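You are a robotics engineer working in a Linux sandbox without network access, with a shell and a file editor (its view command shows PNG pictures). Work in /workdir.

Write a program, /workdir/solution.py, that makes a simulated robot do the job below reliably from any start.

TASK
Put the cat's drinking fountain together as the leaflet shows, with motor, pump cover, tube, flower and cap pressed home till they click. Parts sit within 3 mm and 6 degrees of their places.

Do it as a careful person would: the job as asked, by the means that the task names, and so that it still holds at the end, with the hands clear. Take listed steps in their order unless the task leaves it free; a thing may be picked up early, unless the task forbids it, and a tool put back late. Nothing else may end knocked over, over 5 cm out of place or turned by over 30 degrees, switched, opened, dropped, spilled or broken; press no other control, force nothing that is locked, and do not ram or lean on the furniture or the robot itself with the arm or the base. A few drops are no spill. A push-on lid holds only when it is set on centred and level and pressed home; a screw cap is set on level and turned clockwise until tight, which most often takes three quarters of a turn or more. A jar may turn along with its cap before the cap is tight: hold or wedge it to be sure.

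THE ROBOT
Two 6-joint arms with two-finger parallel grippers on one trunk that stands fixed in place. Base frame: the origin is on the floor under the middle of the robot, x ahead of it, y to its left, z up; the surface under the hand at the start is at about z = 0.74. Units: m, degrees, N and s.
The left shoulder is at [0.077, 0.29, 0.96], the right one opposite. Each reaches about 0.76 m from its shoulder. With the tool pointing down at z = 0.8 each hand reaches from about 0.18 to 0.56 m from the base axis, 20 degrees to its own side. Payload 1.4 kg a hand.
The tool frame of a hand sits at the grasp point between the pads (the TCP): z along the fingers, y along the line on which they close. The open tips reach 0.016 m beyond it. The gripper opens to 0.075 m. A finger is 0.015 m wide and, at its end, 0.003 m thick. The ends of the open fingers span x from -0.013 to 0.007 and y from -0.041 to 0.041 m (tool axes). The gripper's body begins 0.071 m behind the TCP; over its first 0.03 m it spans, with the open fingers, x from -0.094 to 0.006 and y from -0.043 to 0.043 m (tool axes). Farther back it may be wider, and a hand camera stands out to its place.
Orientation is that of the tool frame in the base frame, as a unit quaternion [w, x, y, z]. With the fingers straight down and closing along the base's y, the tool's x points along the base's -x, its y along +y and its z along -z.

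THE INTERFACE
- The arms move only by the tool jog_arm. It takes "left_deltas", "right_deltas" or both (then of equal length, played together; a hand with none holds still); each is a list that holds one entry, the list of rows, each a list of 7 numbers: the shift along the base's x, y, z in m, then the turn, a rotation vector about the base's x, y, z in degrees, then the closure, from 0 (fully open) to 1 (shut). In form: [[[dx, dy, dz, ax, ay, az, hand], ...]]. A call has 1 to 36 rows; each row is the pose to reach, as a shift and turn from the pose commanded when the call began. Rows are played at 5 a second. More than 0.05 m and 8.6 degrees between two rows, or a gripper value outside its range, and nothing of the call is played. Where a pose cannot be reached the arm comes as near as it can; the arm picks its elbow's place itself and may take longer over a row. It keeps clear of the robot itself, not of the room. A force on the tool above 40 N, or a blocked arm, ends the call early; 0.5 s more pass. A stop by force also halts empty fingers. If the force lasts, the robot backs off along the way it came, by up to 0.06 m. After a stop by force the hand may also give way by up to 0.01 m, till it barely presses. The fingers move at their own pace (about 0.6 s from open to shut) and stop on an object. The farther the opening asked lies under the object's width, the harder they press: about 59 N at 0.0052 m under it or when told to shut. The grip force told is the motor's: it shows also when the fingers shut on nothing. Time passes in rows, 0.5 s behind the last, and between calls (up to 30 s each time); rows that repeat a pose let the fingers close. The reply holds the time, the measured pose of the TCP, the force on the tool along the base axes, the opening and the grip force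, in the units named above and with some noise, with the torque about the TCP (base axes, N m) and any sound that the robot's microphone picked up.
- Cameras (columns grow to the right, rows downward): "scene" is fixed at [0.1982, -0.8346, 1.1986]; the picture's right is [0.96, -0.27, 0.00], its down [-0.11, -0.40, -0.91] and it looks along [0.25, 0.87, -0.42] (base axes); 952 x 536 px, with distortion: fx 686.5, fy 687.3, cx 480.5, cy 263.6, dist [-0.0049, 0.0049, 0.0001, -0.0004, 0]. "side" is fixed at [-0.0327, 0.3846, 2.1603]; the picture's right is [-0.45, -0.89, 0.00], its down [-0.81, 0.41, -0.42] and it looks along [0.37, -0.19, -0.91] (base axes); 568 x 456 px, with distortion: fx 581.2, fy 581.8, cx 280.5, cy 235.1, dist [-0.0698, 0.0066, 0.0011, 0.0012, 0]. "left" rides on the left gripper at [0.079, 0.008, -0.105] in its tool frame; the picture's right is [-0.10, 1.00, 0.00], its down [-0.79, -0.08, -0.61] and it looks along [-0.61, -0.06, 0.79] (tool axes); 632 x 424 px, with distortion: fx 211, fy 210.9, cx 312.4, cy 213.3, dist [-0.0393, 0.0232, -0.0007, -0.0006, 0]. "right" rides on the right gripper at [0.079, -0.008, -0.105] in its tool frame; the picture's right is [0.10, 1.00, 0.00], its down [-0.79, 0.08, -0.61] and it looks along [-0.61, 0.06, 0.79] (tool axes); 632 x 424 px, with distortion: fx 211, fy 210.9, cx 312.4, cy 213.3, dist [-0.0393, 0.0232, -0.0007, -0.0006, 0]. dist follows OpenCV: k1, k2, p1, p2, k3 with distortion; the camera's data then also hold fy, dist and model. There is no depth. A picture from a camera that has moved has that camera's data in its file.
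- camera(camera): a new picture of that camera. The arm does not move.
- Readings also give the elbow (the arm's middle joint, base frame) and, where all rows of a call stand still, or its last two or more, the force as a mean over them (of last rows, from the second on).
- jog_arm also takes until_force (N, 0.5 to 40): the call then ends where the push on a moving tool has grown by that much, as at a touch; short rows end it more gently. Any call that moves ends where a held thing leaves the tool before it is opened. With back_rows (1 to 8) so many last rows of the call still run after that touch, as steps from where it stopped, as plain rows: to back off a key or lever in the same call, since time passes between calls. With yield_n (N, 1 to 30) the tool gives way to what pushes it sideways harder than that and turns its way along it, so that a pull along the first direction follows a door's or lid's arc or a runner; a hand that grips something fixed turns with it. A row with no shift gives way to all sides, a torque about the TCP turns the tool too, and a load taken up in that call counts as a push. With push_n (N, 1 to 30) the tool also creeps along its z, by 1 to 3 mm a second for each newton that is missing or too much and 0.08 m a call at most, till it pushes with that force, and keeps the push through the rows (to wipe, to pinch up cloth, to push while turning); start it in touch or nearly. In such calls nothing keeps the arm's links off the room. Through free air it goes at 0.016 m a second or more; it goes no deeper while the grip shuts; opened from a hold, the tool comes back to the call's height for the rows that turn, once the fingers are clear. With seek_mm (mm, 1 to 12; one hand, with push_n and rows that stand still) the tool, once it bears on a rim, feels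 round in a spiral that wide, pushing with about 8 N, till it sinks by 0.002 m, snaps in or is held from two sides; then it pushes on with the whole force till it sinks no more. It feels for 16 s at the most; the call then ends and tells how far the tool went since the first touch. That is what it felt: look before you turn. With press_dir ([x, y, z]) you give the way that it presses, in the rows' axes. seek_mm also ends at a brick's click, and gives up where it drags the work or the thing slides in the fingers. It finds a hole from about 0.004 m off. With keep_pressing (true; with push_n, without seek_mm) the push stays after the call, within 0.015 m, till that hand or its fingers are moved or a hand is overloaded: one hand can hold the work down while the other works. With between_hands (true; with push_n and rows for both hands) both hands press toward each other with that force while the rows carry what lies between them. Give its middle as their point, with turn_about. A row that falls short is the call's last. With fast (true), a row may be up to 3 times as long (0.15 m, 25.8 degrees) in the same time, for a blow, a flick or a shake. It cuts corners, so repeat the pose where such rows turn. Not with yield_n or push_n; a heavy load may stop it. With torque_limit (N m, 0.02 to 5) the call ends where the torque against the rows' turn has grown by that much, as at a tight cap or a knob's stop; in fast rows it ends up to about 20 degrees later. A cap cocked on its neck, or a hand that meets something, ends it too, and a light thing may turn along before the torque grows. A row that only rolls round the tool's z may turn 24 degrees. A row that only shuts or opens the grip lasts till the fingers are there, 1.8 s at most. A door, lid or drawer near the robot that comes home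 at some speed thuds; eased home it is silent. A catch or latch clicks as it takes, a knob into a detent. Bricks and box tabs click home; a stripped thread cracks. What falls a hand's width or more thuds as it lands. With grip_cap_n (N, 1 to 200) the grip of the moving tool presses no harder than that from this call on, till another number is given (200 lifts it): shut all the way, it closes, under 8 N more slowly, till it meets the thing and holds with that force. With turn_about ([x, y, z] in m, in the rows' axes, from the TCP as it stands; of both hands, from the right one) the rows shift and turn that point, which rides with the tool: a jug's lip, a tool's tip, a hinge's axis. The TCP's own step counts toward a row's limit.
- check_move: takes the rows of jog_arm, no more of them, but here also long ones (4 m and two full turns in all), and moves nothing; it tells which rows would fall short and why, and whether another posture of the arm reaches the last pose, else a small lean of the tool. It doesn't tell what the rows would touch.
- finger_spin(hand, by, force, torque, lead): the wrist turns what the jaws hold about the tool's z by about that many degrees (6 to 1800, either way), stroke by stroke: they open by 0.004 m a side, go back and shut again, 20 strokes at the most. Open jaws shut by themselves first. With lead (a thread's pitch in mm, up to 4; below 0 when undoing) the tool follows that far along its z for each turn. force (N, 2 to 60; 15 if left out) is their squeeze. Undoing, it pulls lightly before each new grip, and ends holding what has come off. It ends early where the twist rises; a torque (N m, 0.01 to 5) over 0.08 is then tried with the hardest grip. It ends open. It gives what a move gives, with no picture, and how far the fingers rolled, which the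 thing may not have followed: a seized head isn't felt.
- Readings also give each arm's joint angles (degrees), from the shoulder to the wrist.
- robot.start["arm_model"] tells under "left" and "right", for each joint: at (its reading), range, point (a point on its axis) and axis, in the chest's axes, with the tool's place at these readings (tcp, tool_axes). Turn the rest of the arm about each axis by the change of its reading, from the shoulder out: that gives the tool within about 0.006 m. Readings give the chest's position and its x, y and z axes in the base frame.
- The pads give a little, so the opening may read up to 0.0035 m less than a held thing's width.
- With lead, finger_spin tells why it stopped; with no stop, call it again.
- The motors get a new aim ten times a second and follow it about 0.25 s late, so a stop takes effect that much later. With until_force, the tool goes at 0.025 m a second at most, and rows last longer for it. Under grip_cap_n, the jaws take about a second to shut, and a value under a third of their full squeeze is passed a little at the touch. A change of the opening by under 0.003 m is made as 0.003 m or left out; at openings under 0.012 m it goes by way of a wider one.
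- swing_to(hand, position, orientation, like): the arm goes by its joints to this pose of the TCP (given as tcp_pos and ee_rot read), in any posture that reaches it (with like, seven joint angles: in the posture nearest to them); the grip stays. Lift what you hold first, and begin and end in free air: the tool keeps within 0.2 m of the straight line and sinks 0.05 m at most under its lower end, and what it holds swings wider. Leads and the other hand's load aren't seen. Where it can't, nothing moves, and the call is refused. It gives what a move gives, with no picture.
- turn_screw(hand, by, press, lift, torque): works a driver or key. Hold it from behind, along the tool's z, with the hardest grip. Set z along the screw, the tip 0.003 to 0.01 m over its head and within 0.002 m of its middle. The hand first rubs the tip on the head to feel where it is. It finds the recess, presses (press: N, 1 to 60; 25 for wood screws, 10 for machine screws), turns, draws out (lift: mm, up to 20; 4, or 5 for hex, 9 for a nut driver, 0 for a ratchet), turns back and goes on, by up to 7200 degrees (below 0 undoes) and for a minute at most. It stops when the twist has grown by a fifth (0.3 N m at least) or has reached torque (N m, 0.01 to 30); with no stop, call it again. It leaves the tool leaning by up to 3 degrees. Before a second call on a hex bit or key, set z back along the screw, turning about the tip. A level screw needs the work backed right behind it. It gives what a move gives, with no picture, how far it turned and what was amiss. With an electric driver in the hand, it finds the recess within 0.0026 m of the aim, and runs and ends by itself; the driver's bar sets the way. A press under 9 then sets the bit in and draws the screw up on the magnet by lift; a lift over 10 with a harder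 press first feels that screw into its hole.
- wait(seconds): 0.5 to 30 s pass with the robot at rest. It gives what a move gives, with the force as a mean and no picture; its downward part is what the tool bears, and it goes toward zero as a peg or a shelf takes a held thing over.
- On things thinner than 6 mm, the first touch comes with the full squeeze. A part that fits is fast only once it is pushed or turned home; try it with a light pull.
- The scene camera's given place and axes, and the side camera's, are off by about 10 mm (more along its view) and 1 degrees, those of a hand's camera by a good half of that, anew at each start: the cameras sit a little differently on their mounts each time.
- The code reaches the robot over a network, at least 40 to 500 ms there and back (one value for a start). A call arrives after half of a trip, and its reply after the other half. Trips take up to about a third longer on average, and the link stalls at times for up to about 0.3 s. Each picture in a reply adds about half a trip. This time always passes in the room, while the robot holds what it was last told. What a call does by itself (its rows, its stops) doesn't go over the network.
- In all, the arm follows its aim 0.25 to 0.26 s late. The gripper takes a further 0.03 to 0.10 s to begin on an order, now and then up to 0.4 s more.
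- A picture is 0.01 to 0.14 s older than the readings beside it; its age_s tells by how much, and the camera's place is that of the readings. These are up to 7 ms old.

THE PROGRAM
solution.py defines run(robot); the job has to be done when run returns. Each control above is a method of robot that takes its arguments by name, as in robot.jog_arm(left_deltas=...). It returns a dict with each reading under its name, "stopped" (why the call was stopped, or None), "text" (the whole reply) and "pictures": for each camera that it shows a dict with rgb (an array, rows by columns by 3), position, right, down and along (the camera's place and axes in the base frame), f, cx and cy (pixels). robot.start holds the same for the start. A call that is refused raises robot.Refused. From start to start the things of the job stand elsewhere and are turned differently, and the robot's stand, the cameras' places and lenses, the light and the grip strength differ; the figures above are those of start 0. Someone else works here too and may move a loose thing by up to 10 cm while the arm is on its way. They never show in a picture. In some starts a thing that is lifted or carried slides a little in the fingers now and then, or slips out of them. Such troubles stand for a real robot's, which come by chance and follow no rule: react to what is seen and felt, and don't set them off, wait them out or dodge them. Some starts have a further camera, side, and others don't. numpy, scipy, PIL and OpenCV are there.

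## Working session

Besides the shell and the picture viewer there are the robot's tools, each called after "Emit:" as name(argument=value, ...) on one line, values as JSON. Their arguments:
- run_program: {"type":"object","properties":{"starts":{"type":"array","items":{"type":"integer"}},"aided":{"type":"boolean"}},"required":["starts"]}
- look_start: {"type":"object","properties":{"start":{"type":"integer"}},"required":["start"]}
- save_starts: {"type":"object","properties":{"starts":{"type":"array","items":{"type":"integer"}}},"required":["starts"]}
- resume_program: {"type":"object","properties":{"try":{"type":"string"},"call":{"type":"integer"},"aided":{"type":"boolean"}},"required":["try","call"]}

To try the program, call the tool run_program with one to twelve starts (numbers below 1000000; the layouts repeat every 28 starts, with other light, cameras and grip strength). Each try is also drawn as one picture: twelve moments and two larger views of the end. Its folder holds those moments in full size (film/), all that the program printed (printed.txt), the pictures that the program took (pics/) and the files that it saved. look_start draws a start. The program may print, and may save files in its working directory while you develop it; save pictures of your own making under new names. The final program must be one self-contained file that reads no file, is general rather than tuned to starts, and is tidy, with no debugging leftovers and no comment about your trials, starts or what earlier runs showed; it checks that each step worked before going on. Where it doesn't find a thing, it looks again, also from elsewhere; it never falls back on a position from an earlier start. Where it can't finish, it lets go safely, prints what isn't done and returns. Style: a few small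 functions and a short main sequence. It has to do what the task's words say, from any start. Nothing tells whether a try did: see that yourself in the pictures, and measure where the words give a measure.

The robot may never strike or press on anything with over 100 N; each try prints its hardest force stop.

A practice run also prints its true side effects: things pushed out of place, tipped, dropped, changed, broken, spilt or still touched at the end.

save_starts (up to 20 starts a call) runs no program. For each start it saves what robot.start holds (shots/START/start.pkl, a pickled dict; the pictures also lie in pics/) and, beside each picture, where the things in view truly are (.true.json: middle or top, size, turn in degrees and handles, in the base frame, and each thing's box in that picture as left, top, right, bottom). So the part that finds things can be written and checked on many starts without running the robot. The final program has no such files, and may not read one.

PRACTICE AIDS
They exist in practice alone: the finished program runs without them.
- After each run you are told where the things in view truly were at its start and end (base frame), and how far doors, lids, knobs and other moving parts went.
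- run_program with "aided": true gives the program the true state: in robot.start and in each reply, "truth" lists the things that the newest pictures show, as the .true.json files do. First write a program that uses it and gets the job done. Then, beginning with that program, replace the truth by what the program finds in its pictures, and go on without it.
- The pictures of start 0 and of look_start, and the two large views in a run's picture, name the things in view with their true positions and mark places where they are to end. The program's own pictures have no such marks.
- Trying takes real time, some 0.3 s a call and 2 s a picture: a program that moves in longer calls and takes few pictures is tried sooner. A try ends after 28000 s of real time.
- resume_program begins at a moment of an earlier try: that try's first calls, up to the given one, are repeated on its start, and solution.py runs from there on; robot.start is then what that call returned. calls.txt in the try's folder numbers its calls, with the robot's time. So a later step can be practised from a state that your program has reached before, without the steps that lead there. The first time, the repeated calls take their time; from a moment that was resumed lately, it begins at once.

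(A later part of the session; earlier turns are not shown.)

```bash
cd /workdir; cat src/d_find.py src/e_arm.py src/f_survey.py
```

```text
# ---------------------------------------------------------------- finding parts by colour

# Warmth, tint and brightness (logarithms, against the table's wood): from, to.
COLOURS = {
    'wood': ((-.07, .09), (-.035, .035), (-.8, .4)),
    'teal': ((-.7, -.36), (-.18, -.02), (-.9, .5)),
    'blue': ((-1.1, -.46), (.07, .3), (-1.3, .2)),
    'red': ((-.02, .6), (.2, .8), (-1.6, 0)),
    'yellow': ((.1, .8), (-.7, -.18), (-.6, .7)),
    'green': ((-.4, .03), (-.7, -.09), (-1.1, .3)),
    'beige': ((-.23, -.12), (-.03, .02), (-.1, .6)),
    'white': ((-.42, -.22), (0, .09), (.05, 1)),
    'grey': ((-.44, -.27), (.02, .1), (-.42, .22)),
    'pale': ((-.42, -.2), (0, .09), (-.5, 1)),
    'black': ((-.46, -.15), (-.01, .11), (-1.8, -.45))}
CELL = 4.0
GRID = np.stack(np.meshgrid(np.arange(120, 930, CELL), np.arange(-780, 780, CELL), [TABLE], indexing='ij'), -1)[:, :, 0]

Sighting = namedtuple('Sighting', 'thing view quality')


def shades(view):
    """The picture in warmth, tint and brightness against the table's wood."""
    red, green, blue = np.log(cv2.GaussianBlur(view.rgb, (0, 0), .7) + 8).transpose(2, 0, 1)
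    image = np.dstack([(red - blue) / 2, (red + blue) / 2 - green, green])
    points = GRID[::3, 45:-45:3].reshape(-1, 3)
    values = sample(image, view.project(points)[None])[0]
    wood = view.shows(points) & (values[:, 0] > .26) & (values[:, 2] > 3.9)
    return image - np.median(values[wood], 0) if wood.any() else image


def likeness(image, colour):
    excess = [np.maximum(low - channel, channel - high) / soft
              for channel, (low, high), soft in zip(cv2.split(image), COLOURS[colour], (.05, .03, .2))]
    return np.clip(1 - np.maximum.reduce(excess), 0, 1)


def plan_view(view, image, level):
    """The image laid out over the grid at a level, and where it is seen well."""
    points = (GRID + [0, 0, level - TABLE]).astype(np.float32)
    near = norm(points - view.eye, axis=-1) < 580
    pixels = np.zeros(near.shape + (2,), np.float32)
    pixels[near] = view.project(points[near])
    return sample(image, pixels), sample(view.clear, pixels, cv2.INTER_NEAREST)


def bare_wood(view, image):
    values, seen = plan_view(view, image, TABLE)
    return likeness(values, 'wood') * seen


def stencils(kind, pose, level):
    """Averaging masks for a level cut through a resting part: its face, a band round that, the table round it."""
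    count = int((1.42 * kind.radius + kind.height / 2 + 12) / CELL)
    steps = CELL * np.arange(-count, count + 1)
    points = apply(inv(pose), np.stack(np.meshgrid(steps, steps, [level], indexing='ij'), -1)[:, :, 0])
    face = kind.solids[0]
    away = outside(face, points)
    hole = (spread(face, points) < face.inner) & (pose[2, 2] > .6) & (not face.square)
    return [np.float32(mask / mask.sum()) for mask in ((away < 0) & ~hole, (away >= 0) & (away < 4), (away > 4) & (away < 12))]


def candidates(view, image, wood, kind, lying):
    """Poses where the picture has a patch of the part's colour, shape and size on the wood, best first."""
    face, rest = kind.solids[0], resting(kind, lying)
    level = Thing(kind, rest).middle[2] if lying else TABLE + face.high - (6 if kind is ROTOR else 1.5)
    values, seen = plan_view(view, image, level)
    colour, green = (likeness(values, name) * seen for name in (face.colour, 'green'))
    poses = turn('z', np.arange(0, 180, 12) if lying else np.arange(0, 90, 7.5) if kind.square else [0]) @ rest
    masks = [stencils(kind, pose, level) for pose in poses]
    scores = np.array([cv2.filter2D(colour, -1, inside - around, borderType=cv2.BORDER_CONSTANT)
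                       for inside, _, around in masks])
    best, found = scores.max(0), []
    for i, j in np.argwhere((best > .25) & (best == cv2.dilate(best, np.ones((9, 9))))):
        k = scores[:, i, j].argmax()
        _, band, around = masks[k]
        score = best[i, j] * min(1, (cv2.getRectSubPix(wood, around.shape, (float(j), float(i))) * around).sum() / .4)
        if kind is FILTER:
            score *= min(1, (cv2.getRectSubPix(green, band.shape, (float(j), float(i))) * band).sum() / .25)
        if score > .25:
            found.append((shift(*GRID[i, j, :2]) @ poses[k], score))
    return sorted(found, key=lambda entry: -entry[1])[:1 + len(kind.seats)]


def on_table(thing, doubt, lift=.2, tilt=.1, spin=4):
    """A thing's freedom where it rests on the table."""
    return Body([thing], shift(*thing.middle), (doubt, doubt, lift, tilt, tilt, spin))


def sightings(view, sought):
    """All places where the picture may show the sought parts (kind, lying), each fitted and rated."""
    image, found = shades(view), []
    wood = bare_wood(view, image)
    for kind, lying in sought:
        for pose, score in candidates(view, image, wood, kind, lying):
            middle = Thing(kind, pose).middle
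            for angle in (0, 180) if lying else kind.turns:
                thing = Thing(kind, shift(*middle) @ turn('z', angle) @ shift(*-middle) @ pose)
                body = on_table(thing, 6 if kind.square or lying else 3, 5, 2, 8)
                match = fit(view, [body], [thing], search=False)[thing]
                if match.count > 15:
                    found.append(Sighting(thing, view, score * match.share ** 2))
    return found


# ---------------------------------------------------------------- the arms

UPPER_ARM, FOREARM, ELBOW_BEND, WRIST, HAND = 264.0, 252.2, 13.77, 74.0, (44.0, 0.0, 166.3)
JOINT_RANGES = np.array([(-148, 173), (-88, 118), (ELBOW_BEND, 175), (-88, 88), (2, 178), (-118, 118)])
WIDEST = 75.0
PAD = 11.0      # how far beyond the TCP the fingers take a part
# How far an arm's readings may be off: each joint's (degrees), then the place of its base (mm).
ARM_DOUBT = np.array([.5, .6, 1.5, 2, 1.5, 2.5, 12, 4, 5])


def pose_in(reply, hand):
    pose = shift(*1000 * np.array(reply[hand + '_tcp_pos']))
    pose[:3, :3] = Rotation.from_quat(np.roll(reply[hand + '_ee_rot'], -1)).as_matrix()
    return pose


def shifted(poses, by):
    poses = np.array(poses)
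    poses[..., :3, 3] += by
    return poses


def stepped(pose, step):
    """The pose after a shift and a turn about its own origin, both in the base frame."""
    result = shifted(pose, step[:3])
    result[:3, :3] = twist(step)[:3, :3] @ pose[:3, :3]
    return result


class Arm:
    """One arm. Its poses are true ones: what the pictures show of its readings' error is allowed for."""

    def __init__(self, robot, hand):
        self.robot, self.hand, self.side = robot, hand, 1 if hand == 'left' else -1
        self.base = np.array([60.0, 300 * self.side, 960])
        self.reply, self.sent = robot.start, pose_in(robot.start, hand)
        self.error, self.error_spread = np.zeros(9), np.diag(ARM_DOUBT ** 2)
        self.opening, self.mount, self.held, self.grip = WIDEST, None, None, None

    def joints(self, poses):
        wrist = apply(poses, -np.array([HAND]))[..., 0, :] - self.base
        swing = angle_of(wrist[..., 1], wrist[..., 0])
        rest = turn('z', -swing) @ poses
        pitch = angle_of(rest[..., 0, 2], rest[..., 2, 2]) % 360
        rest = turn('y', -pitch) @ rest
        out = norm(wrist[..., :2], axis=-1) - 20 - WRIST * np.sin(np.radians(pitch))
        up = wrist[..., 2] - WRIST * np.cos(np.radians(pitch))
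        bend = np.arccos(np.clip((out ** 2 + up ** 2 - UPPER_ARM ** 2 - FOREARM ** 2) / (2 * UPPER_ARM * FOREARM), -1, 1))
        shoulder = angle_of(out, up) - angle_of(FOREARM * np.sin(bend), UPPER_ARM + FOREARM * np.cos(bend))
        elbow = np.degrees(bend) + ELBOW_BEND
        return np.stack([-self.side * swing, shoulder, elbow, pitch - shoulder - elbow,
                         90 - self.side * angle_of(-rest[..., 1, 2], rest[..., 2, 2]),
                         -self.side * angle_of(-rest[..., 0, 1], rest[..., 0, 0])], -1)

    def tool_at(self, joints):
        swing, shoulder, elbow, pitch, sway, roll = np.moveaxis(joints, -1, 0)
        return (shift(*self.base) @ turn('z', -self.side * swing) @ shift(x=20) @ turn('y', shoulder) @ shift(z=UPPER_ARM)
                @ turn('y', elbow - ELBOW_BEND) @ shift(z=FOREARM) @ turn('y', pitch + ELBOW_BEND) @ shift(z=WRIST)
                @ turn('x', self.side * (90 - sway)) @ turn('z', -self.side * roll) @ shift(*HAND))

    def truly(self, reading, error=None):
        error = self.error if error is None else error
        return shifted(self.tool_at(self.joints(reading) + error[:6]), error[6:])

    def joints_for(self, poses):
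        """The joint readings at which the tool truly has these poses."""
        return self.joints(shifted(poses, -self.error[6:])) - self.error[:6]

    def leeway(self, poses):
        """How many degrees the joints stay from their limits, and the elbow from being straight."""
        joints = self.joints_for(poses)
        joints[..., 2] += min(0, self.error[2])
        return np.minimum(joints - JOINT_RANGES[:, 0], JOINT_RANGES[:, 1] - joints).min(-1)

    def learn(self, reading, seen):
        """Takes in that a picture showed the tool at one pose while it read another."""
        expected = self.truly(reading)
        effect = np.transpose([step_between(expected, self.truly(reading, self.error + .01 * way)) / .01 for way in np.eye(9)])
        self.error_spread += np.diag([.03] * 3 + [.08] * 3 + [.7] * 3) ** 2
        noise = np.diag([1, 1, 1, .3, .3, .3]) ** 2
        gain = self.error_spread @ effect.T @ inv(effect @ self.error_spread @ effect.T + noise)
        self.error = self.error + gain @ step_between(expected, seen)
        self.error_spread -= gain @ effect @ self.error_spread

    @property
    def reading(self):
        return pose_in(self.reply, self.hand)

    @property
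    def aim(self):
        return self.truly(self.sent)

    @property
    def width(self):
        return 1000 * self.reply[self.hand + '_width']

    @property
    def push(self):
        """With how many newtons the tool presses down."""
        return self.reply.get(self.hand + '_mean force', self.reply[self.hand + '_ft_force'])[2]

    def view(self):
        picture = self.robot.camera(camera=self.hand)['pictures'][self.hand]
        if self.mount is None:
            mount, share = true_mount(picture, self.reading, self.width)
            if share < .75:
                raise Trouble('the fingers do not show well in their camera')
            self.mount = mount
        view = View(picture, self.truly(self.reading), self.mount, self.width)
        view.arm, view.reading = self, self.reading
        return view

    def move(self, poses, pace=30.0, rest=2, **options):
        """Moves through the poses with at most pace mm a row, and rests there. Tells whether it got there."""
        rows = [self.sent]
        for pose in poses:
            start, step = rows[-1], step_between(rows[-1], self.tool_at(self.joints_for(pose)))
            count = int(max(norm(step[:3]) / pace, norm(step[3:]) / 7)) + 1
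            rows += [stepped(start, step * k / count) for k in range(1, count + 1)]
        rows = rows[1:] + rows[-1:] * rest
        for first in range(0, len(rows), 36):
            part = rows[first:first + 36]
            deltas = [[*(step_between(self.sent, row) / [1000, 1000, 1000, 1, 1, 1]).tolist(), 1 - self.opening / WIDEST]
                      for row in part]
            self.reply = self.robot.jog_arm(**{self.hand + '_deltas': [deltas]}, **options)
            self.sent = self.reading if self.reply['stopped'] or 'out of reach' in self.reply['text'] else part[-1]
            if self.reply['stopped']:
                return False
        return True

    def nudge(self, step, pace=10.0):
        return self.move([stepped(self.aim, np.r_[step, 0, 0, 0][:6])], pace)

    def set_fingers(self, opening, **options):
        self.opening = float(np.clip(opening, 0, WIDEST))
        self.move([], rest=5, **options)


# ---------------------------------------------------------------- surveying the table

def spot_of(sighting, error):
    """Where a sighted thing's middle lies in the plane, if the arm's readings have this error."""
    thing, view = sighting.thing, sighting.view
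    tool = view.arm.truly(view.reading, error)
    eye, middle = apply(tool @ inv(view.tool), np.array([view.eye, thing.middle]))
    height = Thing(thing.kind, resting(thing.kind, thing.lying)).middle[2]
    return (eye + (middle - eye) * (height - eye[2]) / (middle[2] - eye[2]))[:2]


def agree(one, other, within):
    axis = 2 if one.lying else 0
    turned_alike = one.pose[:3, axis] @ other.pose[:3, axis] > .9 or not (one.lying or one.kind is BASIN)
    return one.kind is other.kind and one.lying == other.lying and turned_alike and norm(one.middle - other.middle) < within


def choose(found, wanted, within=14, taken=()):
    """The wanted kinds' most likely things, each as its best sightings from the different views."""
    groups = []
    for seed in found:
        alike = sorted((other for other in found if agree(seed.thing, other.thing, within)), key=lambda other: other.quality)
        groups.append(sorted({other.view: other for other in alike}.values(), key=lambda other: -other.quality))
    wanted, taken, chosen = list(wanted), list(taken), []
    for group in sorted(groups, key=lambda group: -sum(sighting.quality ** 2 for sighting in group)):
        thing = group[0].thing
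        free = all(norm((thing.middle - other.middle)[:2]) > .9 * (thing.kind.radius + other.kind.radius) for other in taken)
        if thing.kind in wanted and free and sum(sighting.quality ** 2 for sighting in group) > .1:
            wanted.remove(thing.kind)
            taken.append(thing)
            chosen.append(group)
    return chosen


def calibrate(arms, views):
    """Finds the arms' errors roughly, as those that put each part in one place from all views."""
    marks = (SLEEVE, FLOAT, CARTRIDGE, CAP, FLOWER, MOTOR, COVER, HOLDER, DISH)
    found = [sighting for view in views for sighting in sightings(view, [(kind, False) for kind in marks])]
    groups = choose([sighting for sighting in found if sighting.quality > .3], marks, within=70)

    def misfit(values):
        errors = dict(zip(arms, values.reshape(2, 9) * ARM_DOUBT))
        spots = [np.array([spot_of(sighting, errors[sighting.view.arm]) for sighting in group]) for group in groups]
        drift = [step_between(view.reading, view.arm.truly(view.reading, errors[view.arm]))[:3] for view in views]
        return np.concatenate([(spot - spot.mean(0)).ravel() / 2.5 for spot in spots] + [values, np.ravel(drift) / 12])

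    values = least_squares(misfit, np.zeros(18), loss='soft_l1', max_nfev=12).x
    for arm, error in zip(arms, values.reshape(2, 9) * ARM_DOUBT):
        arm.error, arm.error_spread = error, np.diag(ARM_DOUBT / 3) ** 2


def settled(thing):
    """The pose of a thing put exactly to rest on the table."""
    axis = thing.pose[:3, 2 if thing.lying else 0]
    return shift(*thing.middle[:2]) @ turn('z', angle_of(axis[1], axis[0])) @ resting(thing.kind, thing.lying)
```

```bash
cd /workdir; cat dev/lab.py dev/t8.py dev/t6.py dev/t9.py; cat solution.py; cat dev/rb.py
```

```text
# offline helpers
import sys,glob,pickle,types,os
os.environ.setdefault('OMP_NUM_THREADS','1');os.environ.setdefault('OPENBLAS_NUM_THREADS','1')
import numpy as np,cv2
np.set_printoptions(precision=1,suppress=True,linewidth=200)
def build():
    src=''.join(open(f).read() for f in sorted(glob.glob('/workdir/src/[a-z]_*.py')))
    open('/workdir/dev/fountain.py','w').write(src);return src
build()
import fountain as F
from fountain import *
from sheet import sheet
NAMES={'fountain basin':BASIN,'pump motor':MOTOR,'pump rotor':ROTOR,'pump cover':COVER,'pump sleeve':SLEEVE,'riser tube':TUBE,'mineral cartridge':CARTRIDGE,'level float':FLOAT,'filter holder':HOLDER,'carbon filter':FILTER,'drinking dish':DISH,'flower spout':FLOWER,'bubbler cap':CAP}
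def reading(o,h):
    q=o[h+'_ee_rot'];T=shift(*1000*np.array(o[h+'_tcp_pos']));T[:3,:3]=Rotation.from_quat(q,scalar_first=True).as_matrix();return T
def true_things(truth):
    out=[]
    for t in truth:
        k=NAMES.get(t['name'])
        if k is None: continue
        c=1000*np.array(t['centre'])
        if t['tilt']>45: P=shift(*c)@turn('z',t['yaw'])@turn('y',t['tilt'])@shift(0,0,-k.height/2)
        else: P=shift(c[0],c[1],1000*t['foot_top_z'][0])@turn('z',t['yaw'])
        out.append(Thing(k,P))
    return out
def shots(name):
    """(hand, picture, reading, opening, truth, tag, reply)"""
    L=pickle.load(open('/workdir/dev/'+name+'.pkl','rb'));out=[]
    for e in L:
        o=e['o']
        if 'left_tcp_pos' in o:last=o
        for c,d in o['pictures'].items():
            if c in('left','right'): out.append(types.SimpleNamespace(hand=c,pic=d,tool=reading(last,c),w=1000*last[c+'_width'],truth=o.get('truth'),tag=e['tag'],o=last,call=e['name']))
    return out
def err(A,B):
    D=inv(A)@B;return np.r_[D[:3,3],Rotation.from_matrix(D[:3,:3]).as_rotvec(degrees=True)]
def draw(view,things,box=None,sc=1.0,gain=1.3,scene=None,text=None):
    x0,y0,x1,y1=box or (0,0,view.rgb.shape[1],view.rgb.shape[0])
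    im=cv2.warpAffine(view.rgb[...,::-1].astype(np.uint8),np.array([[sc,0,-sc*x0],[0,sc,-sc*y0]],float),(int((x1-x0)*sc),int((y1-y0)*sc)),flags=cv2.INTER_CUBIC)
    im=(255*(im/255.)**(1/gain)).astype(np.uint8)
    for t in things:
        e=visible_edges(view,t,things if scene is None else scene)
        if len(e.side)==0: continue
        uv=view.project(apply(t.pose,e.points));off,sure=view.find_edges(uv,e.normals,e.side,1.5)
        for u,g in zip(uv,(sure>.5)&(abs(off)<.8)): cv2.circle(im,tuple(np.round((u-[x0,y0])*sc*16).astype(int)),12 if sc<2 else 18,(0,255,0) if g else (0,0,255),-1,cv2.LINE_AA,4)
    if text: cv2.putText(im,text,(4,16),0,.5,(0,255,255),1,cv2.LINE_AA)
    return im
from lab import *
import time
for i in map(int,sys.argv[1:]):
    C=pickle.load(open(f'cam{i}.pkl','rb'));S=shots(f's{i}');things=true_things(max((s.truth for s in S),key=len))
    S=[s for h in('left','right') for s in [s for s in S if s.hand==h][1:]];t0=time.time()
    rob=types.SimpleNamespace(start=S[0].o);arms=[Arm(rob,h) for h in('left','right')];V=[]
    for s in S:
        a=arms[s.hand=='right'];a.reply=s.o;rob.camera=lambda camera:{'pictures':{camera:s.pic}};V.append(a.view())
    calibrate(arms,V);t1=time.time()
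    for v in V: v.tool=v.arm.truly(v.reading)
    E=np.array([step_between(v.tool,c[1]) for v,c in zip(V,C)])
    wanted=[BASIN]+STEPS
    found=[g for v in V for g in sightings(v,[(k,k is TUBE) for k in dict.fromkeys(wanted)])]
    G=choose(found,wanted);o=[];D=[]
    for g in G:
        t=g[0].thing;u=min((u for u in things if u.kind is t.kind),key=lambda u:norm(u.middle-t.middle));d=(t.middle-u.middle)[:2];D.append(d)
        q=sum(a.quality**2 for a in g)
        if norm(d)>9 or not agree(t,u,20) or q<.5:o.append('%s %s q%.2f %s'%(t.kind.name,d,q,agree(t,u,20)))
    print(i,'%.0f+%.0fs'%(t1-t0,time.time()-t1),len(G),E.mean(0),abs(E-E.mean(0)).max(0),np.std(D,0),o)
from lab import *
import time,collections
SOUGHT=[(k,k is TUBE) for k in [BASIN]+list(dict.fromkeys(STEPS))]
R=collections.defaultdict(lambda:([],[]))
for i in map(int,sys.argv[1:]):
    C=pickle.load(open(f'cam{i}.pkl','rb'));S=shots(f's{i}');things=true_things(max((s.truth for s in S),key=len))
    S=[s for h in('left','right') for s in [s for s in S if s.hand==h][1:]];t0=time.time()
    tot={t:[] for t in things};fa=[]
    for n,(s,c) in enumerate(zip(S,C)):
        v=View(s.pic,c[1],c[2],s.w);best={}
        for g in sightings(v,SOUGHT):
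            t=min((t for t in things if t.kind is g.thing.kind),key=lambda t:norm(t.middle-g.thing.middle))
            if norm(t.middle-g.thing.middle)<12 and(t.kind not in(BASIN,TUBE) or (t.pose[:3,0 if t.kind is BASIN else 2]@g.thing.pose[:3,0 if t.kind is BASIN else 2])>.9): best[t]=max(best.get(t,0),g.quality)
            else:
                u=min(things,key=lambda t:norm(t.middle-g.thing.middle));d=norm(u.middle-g.thing.middle)
                fa.append((g.quality,g.thing.kind.name[-6:],n,u.kind.name[-6:] if d<25 else g.thing.middle[:2].round()))
        for t,q in best.items():tot[t].append(q)
    print(i,'%.0fs'%(time.time()-t0),' '.join('%s %d/%.2f'%(t.kind.name[-6:],len(q),max(q,default=0)) for t,q in tot.items()))
    print('    false',[('%.2f'%a[0],*a[1:]) for a in sorted(fa,key=lambda a:-a[0]) if a[1]!=a[3] if not isinstance(a[3],np.ndarray)][:5] if 0 else ' | '.join('%.2f %s v%d %s'%a for a in sorted(fa,key=lambda a:-a[0]) if a[1]!=str(a[3]) and a[0]>.15)[:170])
from lab import *
ims=[]
for i,ns in((2,(0,3,8)),(10,(2,3,4))):
    C=pickle.load(open(f'cam{i}.pkl','rb'));S=shots(f's{i}');things=true_things(max((s.truth for s in S),key=len))
    S=[s for h in('left','right') for s in [s for s in S if s.hand==h][1:]]
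    for n in ns:
        s,c=S[n],C[n];v=View(s.pic,c[1],c[2],s.w);im=shades(v)
        ims.append(draw(v,[t for t in things if t.kind in(BASIN,HOLDER)],scene=things)[:300]);ims.append((255*np.dstack([likeness(im,k) for k in('teal','pale','wood')])).astype(np.uint8)[:300])
        print([(g.thing.kind.name,round(g.quality,2)) for g in sightings(v,[(BASIN,False),(HOLDER,False)])])
sheet(ims[:6:2]+ims[1:6:2]+ims[6::2]+ims[7::2],'../v/a.png',3)
import sys,os
sys.path.insert(0,'/workdir/dev')
from rb import *
def P(h,a,r,z,t):
    s=SIDE[h];a*=s
    return [.06+r*np.cos(np.radians(a)),.3*s+r*np.sin(np.radians(a)),z],tool(a,t)
def run(robot):
    b=Bot(robot);t=time.time()
    try:
        b.go('right',*P('right',35,.28,.97,0),step=.045,rstep=8)
        for h in('left','right'):
            b.go(h,*P(h,35,.28,.97,0),step=.045,rstep=8);b.pic(h)
            for q in((0,.3,.95,5),(-35,.33,.95,5),(-30,.46,.95,20),(0,.46,.95,20),(25,.46,.95,20)):
                b.go(h,*P(h,*q),.85,step=.045,rstep=8);b.pic(h)
            b.go(h,*P(h,35,.28,.97,0),step=.045,rstep=8)
    finally:
        b.save('s'+os.getcwd().split('start')[-1]);print(time.time()-t)
import numpy as np,pickle,time,os
from kin import *
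class Bot:
    def __init__(s,robot):
        s.r=robot; s.log=[]; s.last=robot.start; s.n=0
        s.cmd={h:(np.array(robot.start[h+'_tcp_pos']),quat2R(robot.start[h+'_ee_rot'])) for h in SIDE}
        s.grip={h:0. if robot.start[h+'_width']>.07 else 1. for h in SIDE}
        s.rec('start',{},robot.start)
    def rec(s,name,kw,o,tag=None):
        s.log.append(dict(name=name,kw=kw,o=o,tag=tag,cmd=dict(s.cmd)))
    def save(s,name):
        pickle.dump(s.log,open('/workdir/dev/'+name+'.pkl','wb'))
    def call(s,name,tag=None,**kw):
        t=time.time()
        o=getattr(s.r,name)(**kw); 
        if 'left_tcp_pos' in o: s.last=o
        s.rec(name,kw,o,tag); s.log[-1]['dt']=time.time()-t
        return o
    def pose(s,h): return np.array(s.last[h+'_tcp_pos']),quat2R(s.last[h+'_ee_rot'])
    def go(s,h,p,R,grip=None,step=.03,rstep=7,hold=2,**kw):
        p=np.array(p,float)
        if grip is not None: s.grip[h]=grip
        while True:
            p0,R0=s.cmd[h]; d=p-p0; w=Rot.from_matrix(R@R0.T).as_rotvec(degrees=True)
            n=max(1,int(np.ceil(max(np.linalg.norm(d)/step,np.linalg.norm(w)/rstep))))
            m=min(n,36-hold)
            rows=[[*(d*k/n),*(w*k/n),s.grip[h]] for k in range(1,m+1)]
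            rows+=[rows[-1]]*hold
            s.cmd[h]=(p0+d*m/n,Rot.from_rotvec(w*m/n,degrees=True).as_matrix()@R0)
            o=s.call('jog_arm',**{h+'_deltas':[[[float(v) for v in r] for r in rows]]},**kw)
            if 'now the measured' in o['text'] or 'out of reach' in o['text']: s.cmd[h]=s.pose(h);print('RESYNC',extra(o))
            if m==n or o['stopped']: return o
    def pic(s,c,tag=None): return s.call('camera',tag,camera=c)
def az(h,p): return np.degrees(np.arctan2(p[1]-.3*SIDE[h],p[0]-.06))
def frame(z,x):
    z=np.array(z,float);z/=np.linalg.norm(z);x=np.array(x,float);x=x-z*(x@z);x/=np.linalg.norm(x)
    return np.stack([x,np.cross(z,x),z],1)
def tilt_for(h,p,z=.86):
    for t in range(10,55,5):
        if ok(ik(h,[p[0],p[1],z],tool(az(h,p),t))): return t
def pick(b,h,xy,z,w,roll=0,t=None,H=.87,f=25):
    t=tilt_for(h,xy) if t is None else t; R=rz(roll)@tool(az(h,xy),t)
    g=1-min(.075,w+.024)/.075
    b.go(h,[*xy,H],R,g); 
    b.go(h,[*xy,z+.03],R); b.pic(h)
    b.go(h,[*xy,z],R,step=.01); b.pic(h)
    o=b.go(h,[*xy,z],R,1,hold=4,grip_cap_n=f)
    print('pick',xy,t,'w',o[h+'_width'],o[h+'_grip_force'],o[h+'_tcp_pos'],o[h+'_ft_force'],o['stopped'])
    o=b.go(h,[*xy,H],R); b.pic(h)
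    print('   lifted',o[h+'_width'],o[h+'_tcp_pos'],o[h+'_mean force'],o['stopped'])
    return t
def put(b,h,xy,z,t,w,roll=0,H=.87):
    R=rz(roll)@tool(az(h,xy),t)
    b.go(h,[*xy,H],R);b.go(h,[*xy,z+.012],R)
    o=b.go(h,[*xy,z-.001],R,step=.005)
    b.go(h,[*xy,z-.001],R,1-min(.075,w+.024)/.075,hold=3)
    b.go(h,[*xy,H],R)

def find(b,name,near=None):
    ts=[t for t in b.last['truth'] if t['name']==name]
    return min(ts,key=lambda t:np.hypot(*(np.array(t['centre'][:2])-near))) if near is not None else ts[0]
def extra(o): return [l for l in o['text'].split('\n') if not l.startswith(('left_','right_','chest','time_s','stops so','left joints','right joints'))]
def show(b,h,name,xy,tag):
    o=b.last;t=find(b,name,xy)
    print('  %-8s #%d'%(tag,len(b.log)-1),'tcp',o[h+'_tcp_pos'],'tcp-cmd',np.round(1000*(np.array(o[h+'_tcp_pos'])-b.cmd[h][0]),1),'F',o.get(h+'_mean force',o[h+'_ft_force']),'w',o[h+'_width'],'| off',np.round(1000*(np.array(t['centre'][:2])-xy)),'foot',t['foot_top_z'],'tilt',t['tilt'],'yaw',t['yaw'],extra(o))
def press(b,h,name,xy,fmax=33,step=.003):
    p,R=b.cmd[h];p=p.copy()
    for k in range(16):
        p[2]-=step;o=b.go(h,p,R,hold=2);show(b,h,name,xy,'press')
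        if 'snap' in o['text'] or o['stopped'] or o[h+'_mean force'][2]>fmax: return 'snap' in o['text']
def align(b,h,name,xy,R,zhover,off=(0,0),gaps=(.03,.004,.004)):
    for gap in gaps:
        c=find(b,name,xy); p=b.cmd[h][0]+[*(xy+off-c['centre'][:2]),zhover+gap-c['foot_top_z'][0]]
        if np.linalg.norm(p-b.cmd[h][0])>.2: raise RuntimeError
        b.go(h,p,R,step=.015); b.pic(h,name); show(b,h,name,xy,'hover')
def G(w): return 1-min(.075,w)/.075
def grab(b,h,name,xy,ztip,w,t,yaw=None,f=25,H=.9,extra=.02):
    c=np.array(find(b,name,xy)['centre'][:2]);R=tool(az(h,c) if yaw is None else yaw,t)
    p=np.array([*c,.74+ztip+.003])-R@[0,0,.009]+[0,0,.007]
    b.go(h,[*b.cmd[h][0][:2],max(H,b.cmd[h][0][2])],b.cmd[h][1]);b.go(h,[*p[:2],H],R,G(w+extra));b.pic(h,name)
    b.go(h,p+[0,0,.03],R);b.pic(h,name);b.go(h,p,R,step=.01);b.pic(h,name)
    b.go(h,p,R,1,hold=5,grip_cap_n=f);show(b,h,name,c,'grab');b.go(h,[*p[:2],H],R);b.pic(h,name);show(b,h,name,c,'lift')
def seat(b,h,name,xy,t,w,zh,zs,fmax,yaw=None,H=.9,extra=.012,off=(0,0)):
    R=tool(az(h,xy) if yaw is None else yaw,t)
    b.go(h,[*b.cmd[h][0][:2],H],b.cmd[h][1]); b.go(h,[*xy,H],R);b.pic(h,name)
    align(b,h,name,xy,R,zh,off,gaps=(.02,.004,.004))
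    p=b.cmd[h][0]+[0,0,zs-find(b,name,xy)['foot_top_z'][0]]
    b.go(h,p+[0,0,.003],R,step=.004,hold=3); show(b,h,name,xy,'down')
    s=press(b,h,name,xy,fmax);b.pic(h,name)
    p=b.cmd[h][0].copy();p[2]=b.pose(h)[0][2]
    b.go(h,p,R);b.go(h,p,R,G(w+extra),hold=3);show(b,h,name,xy,'open');b.go(h,p+[0,0,.04],R,step=.015);b.pic(h,name)
    b.go(h,[*p[:2],H],R);show(b,h,name,xy,'up')
```

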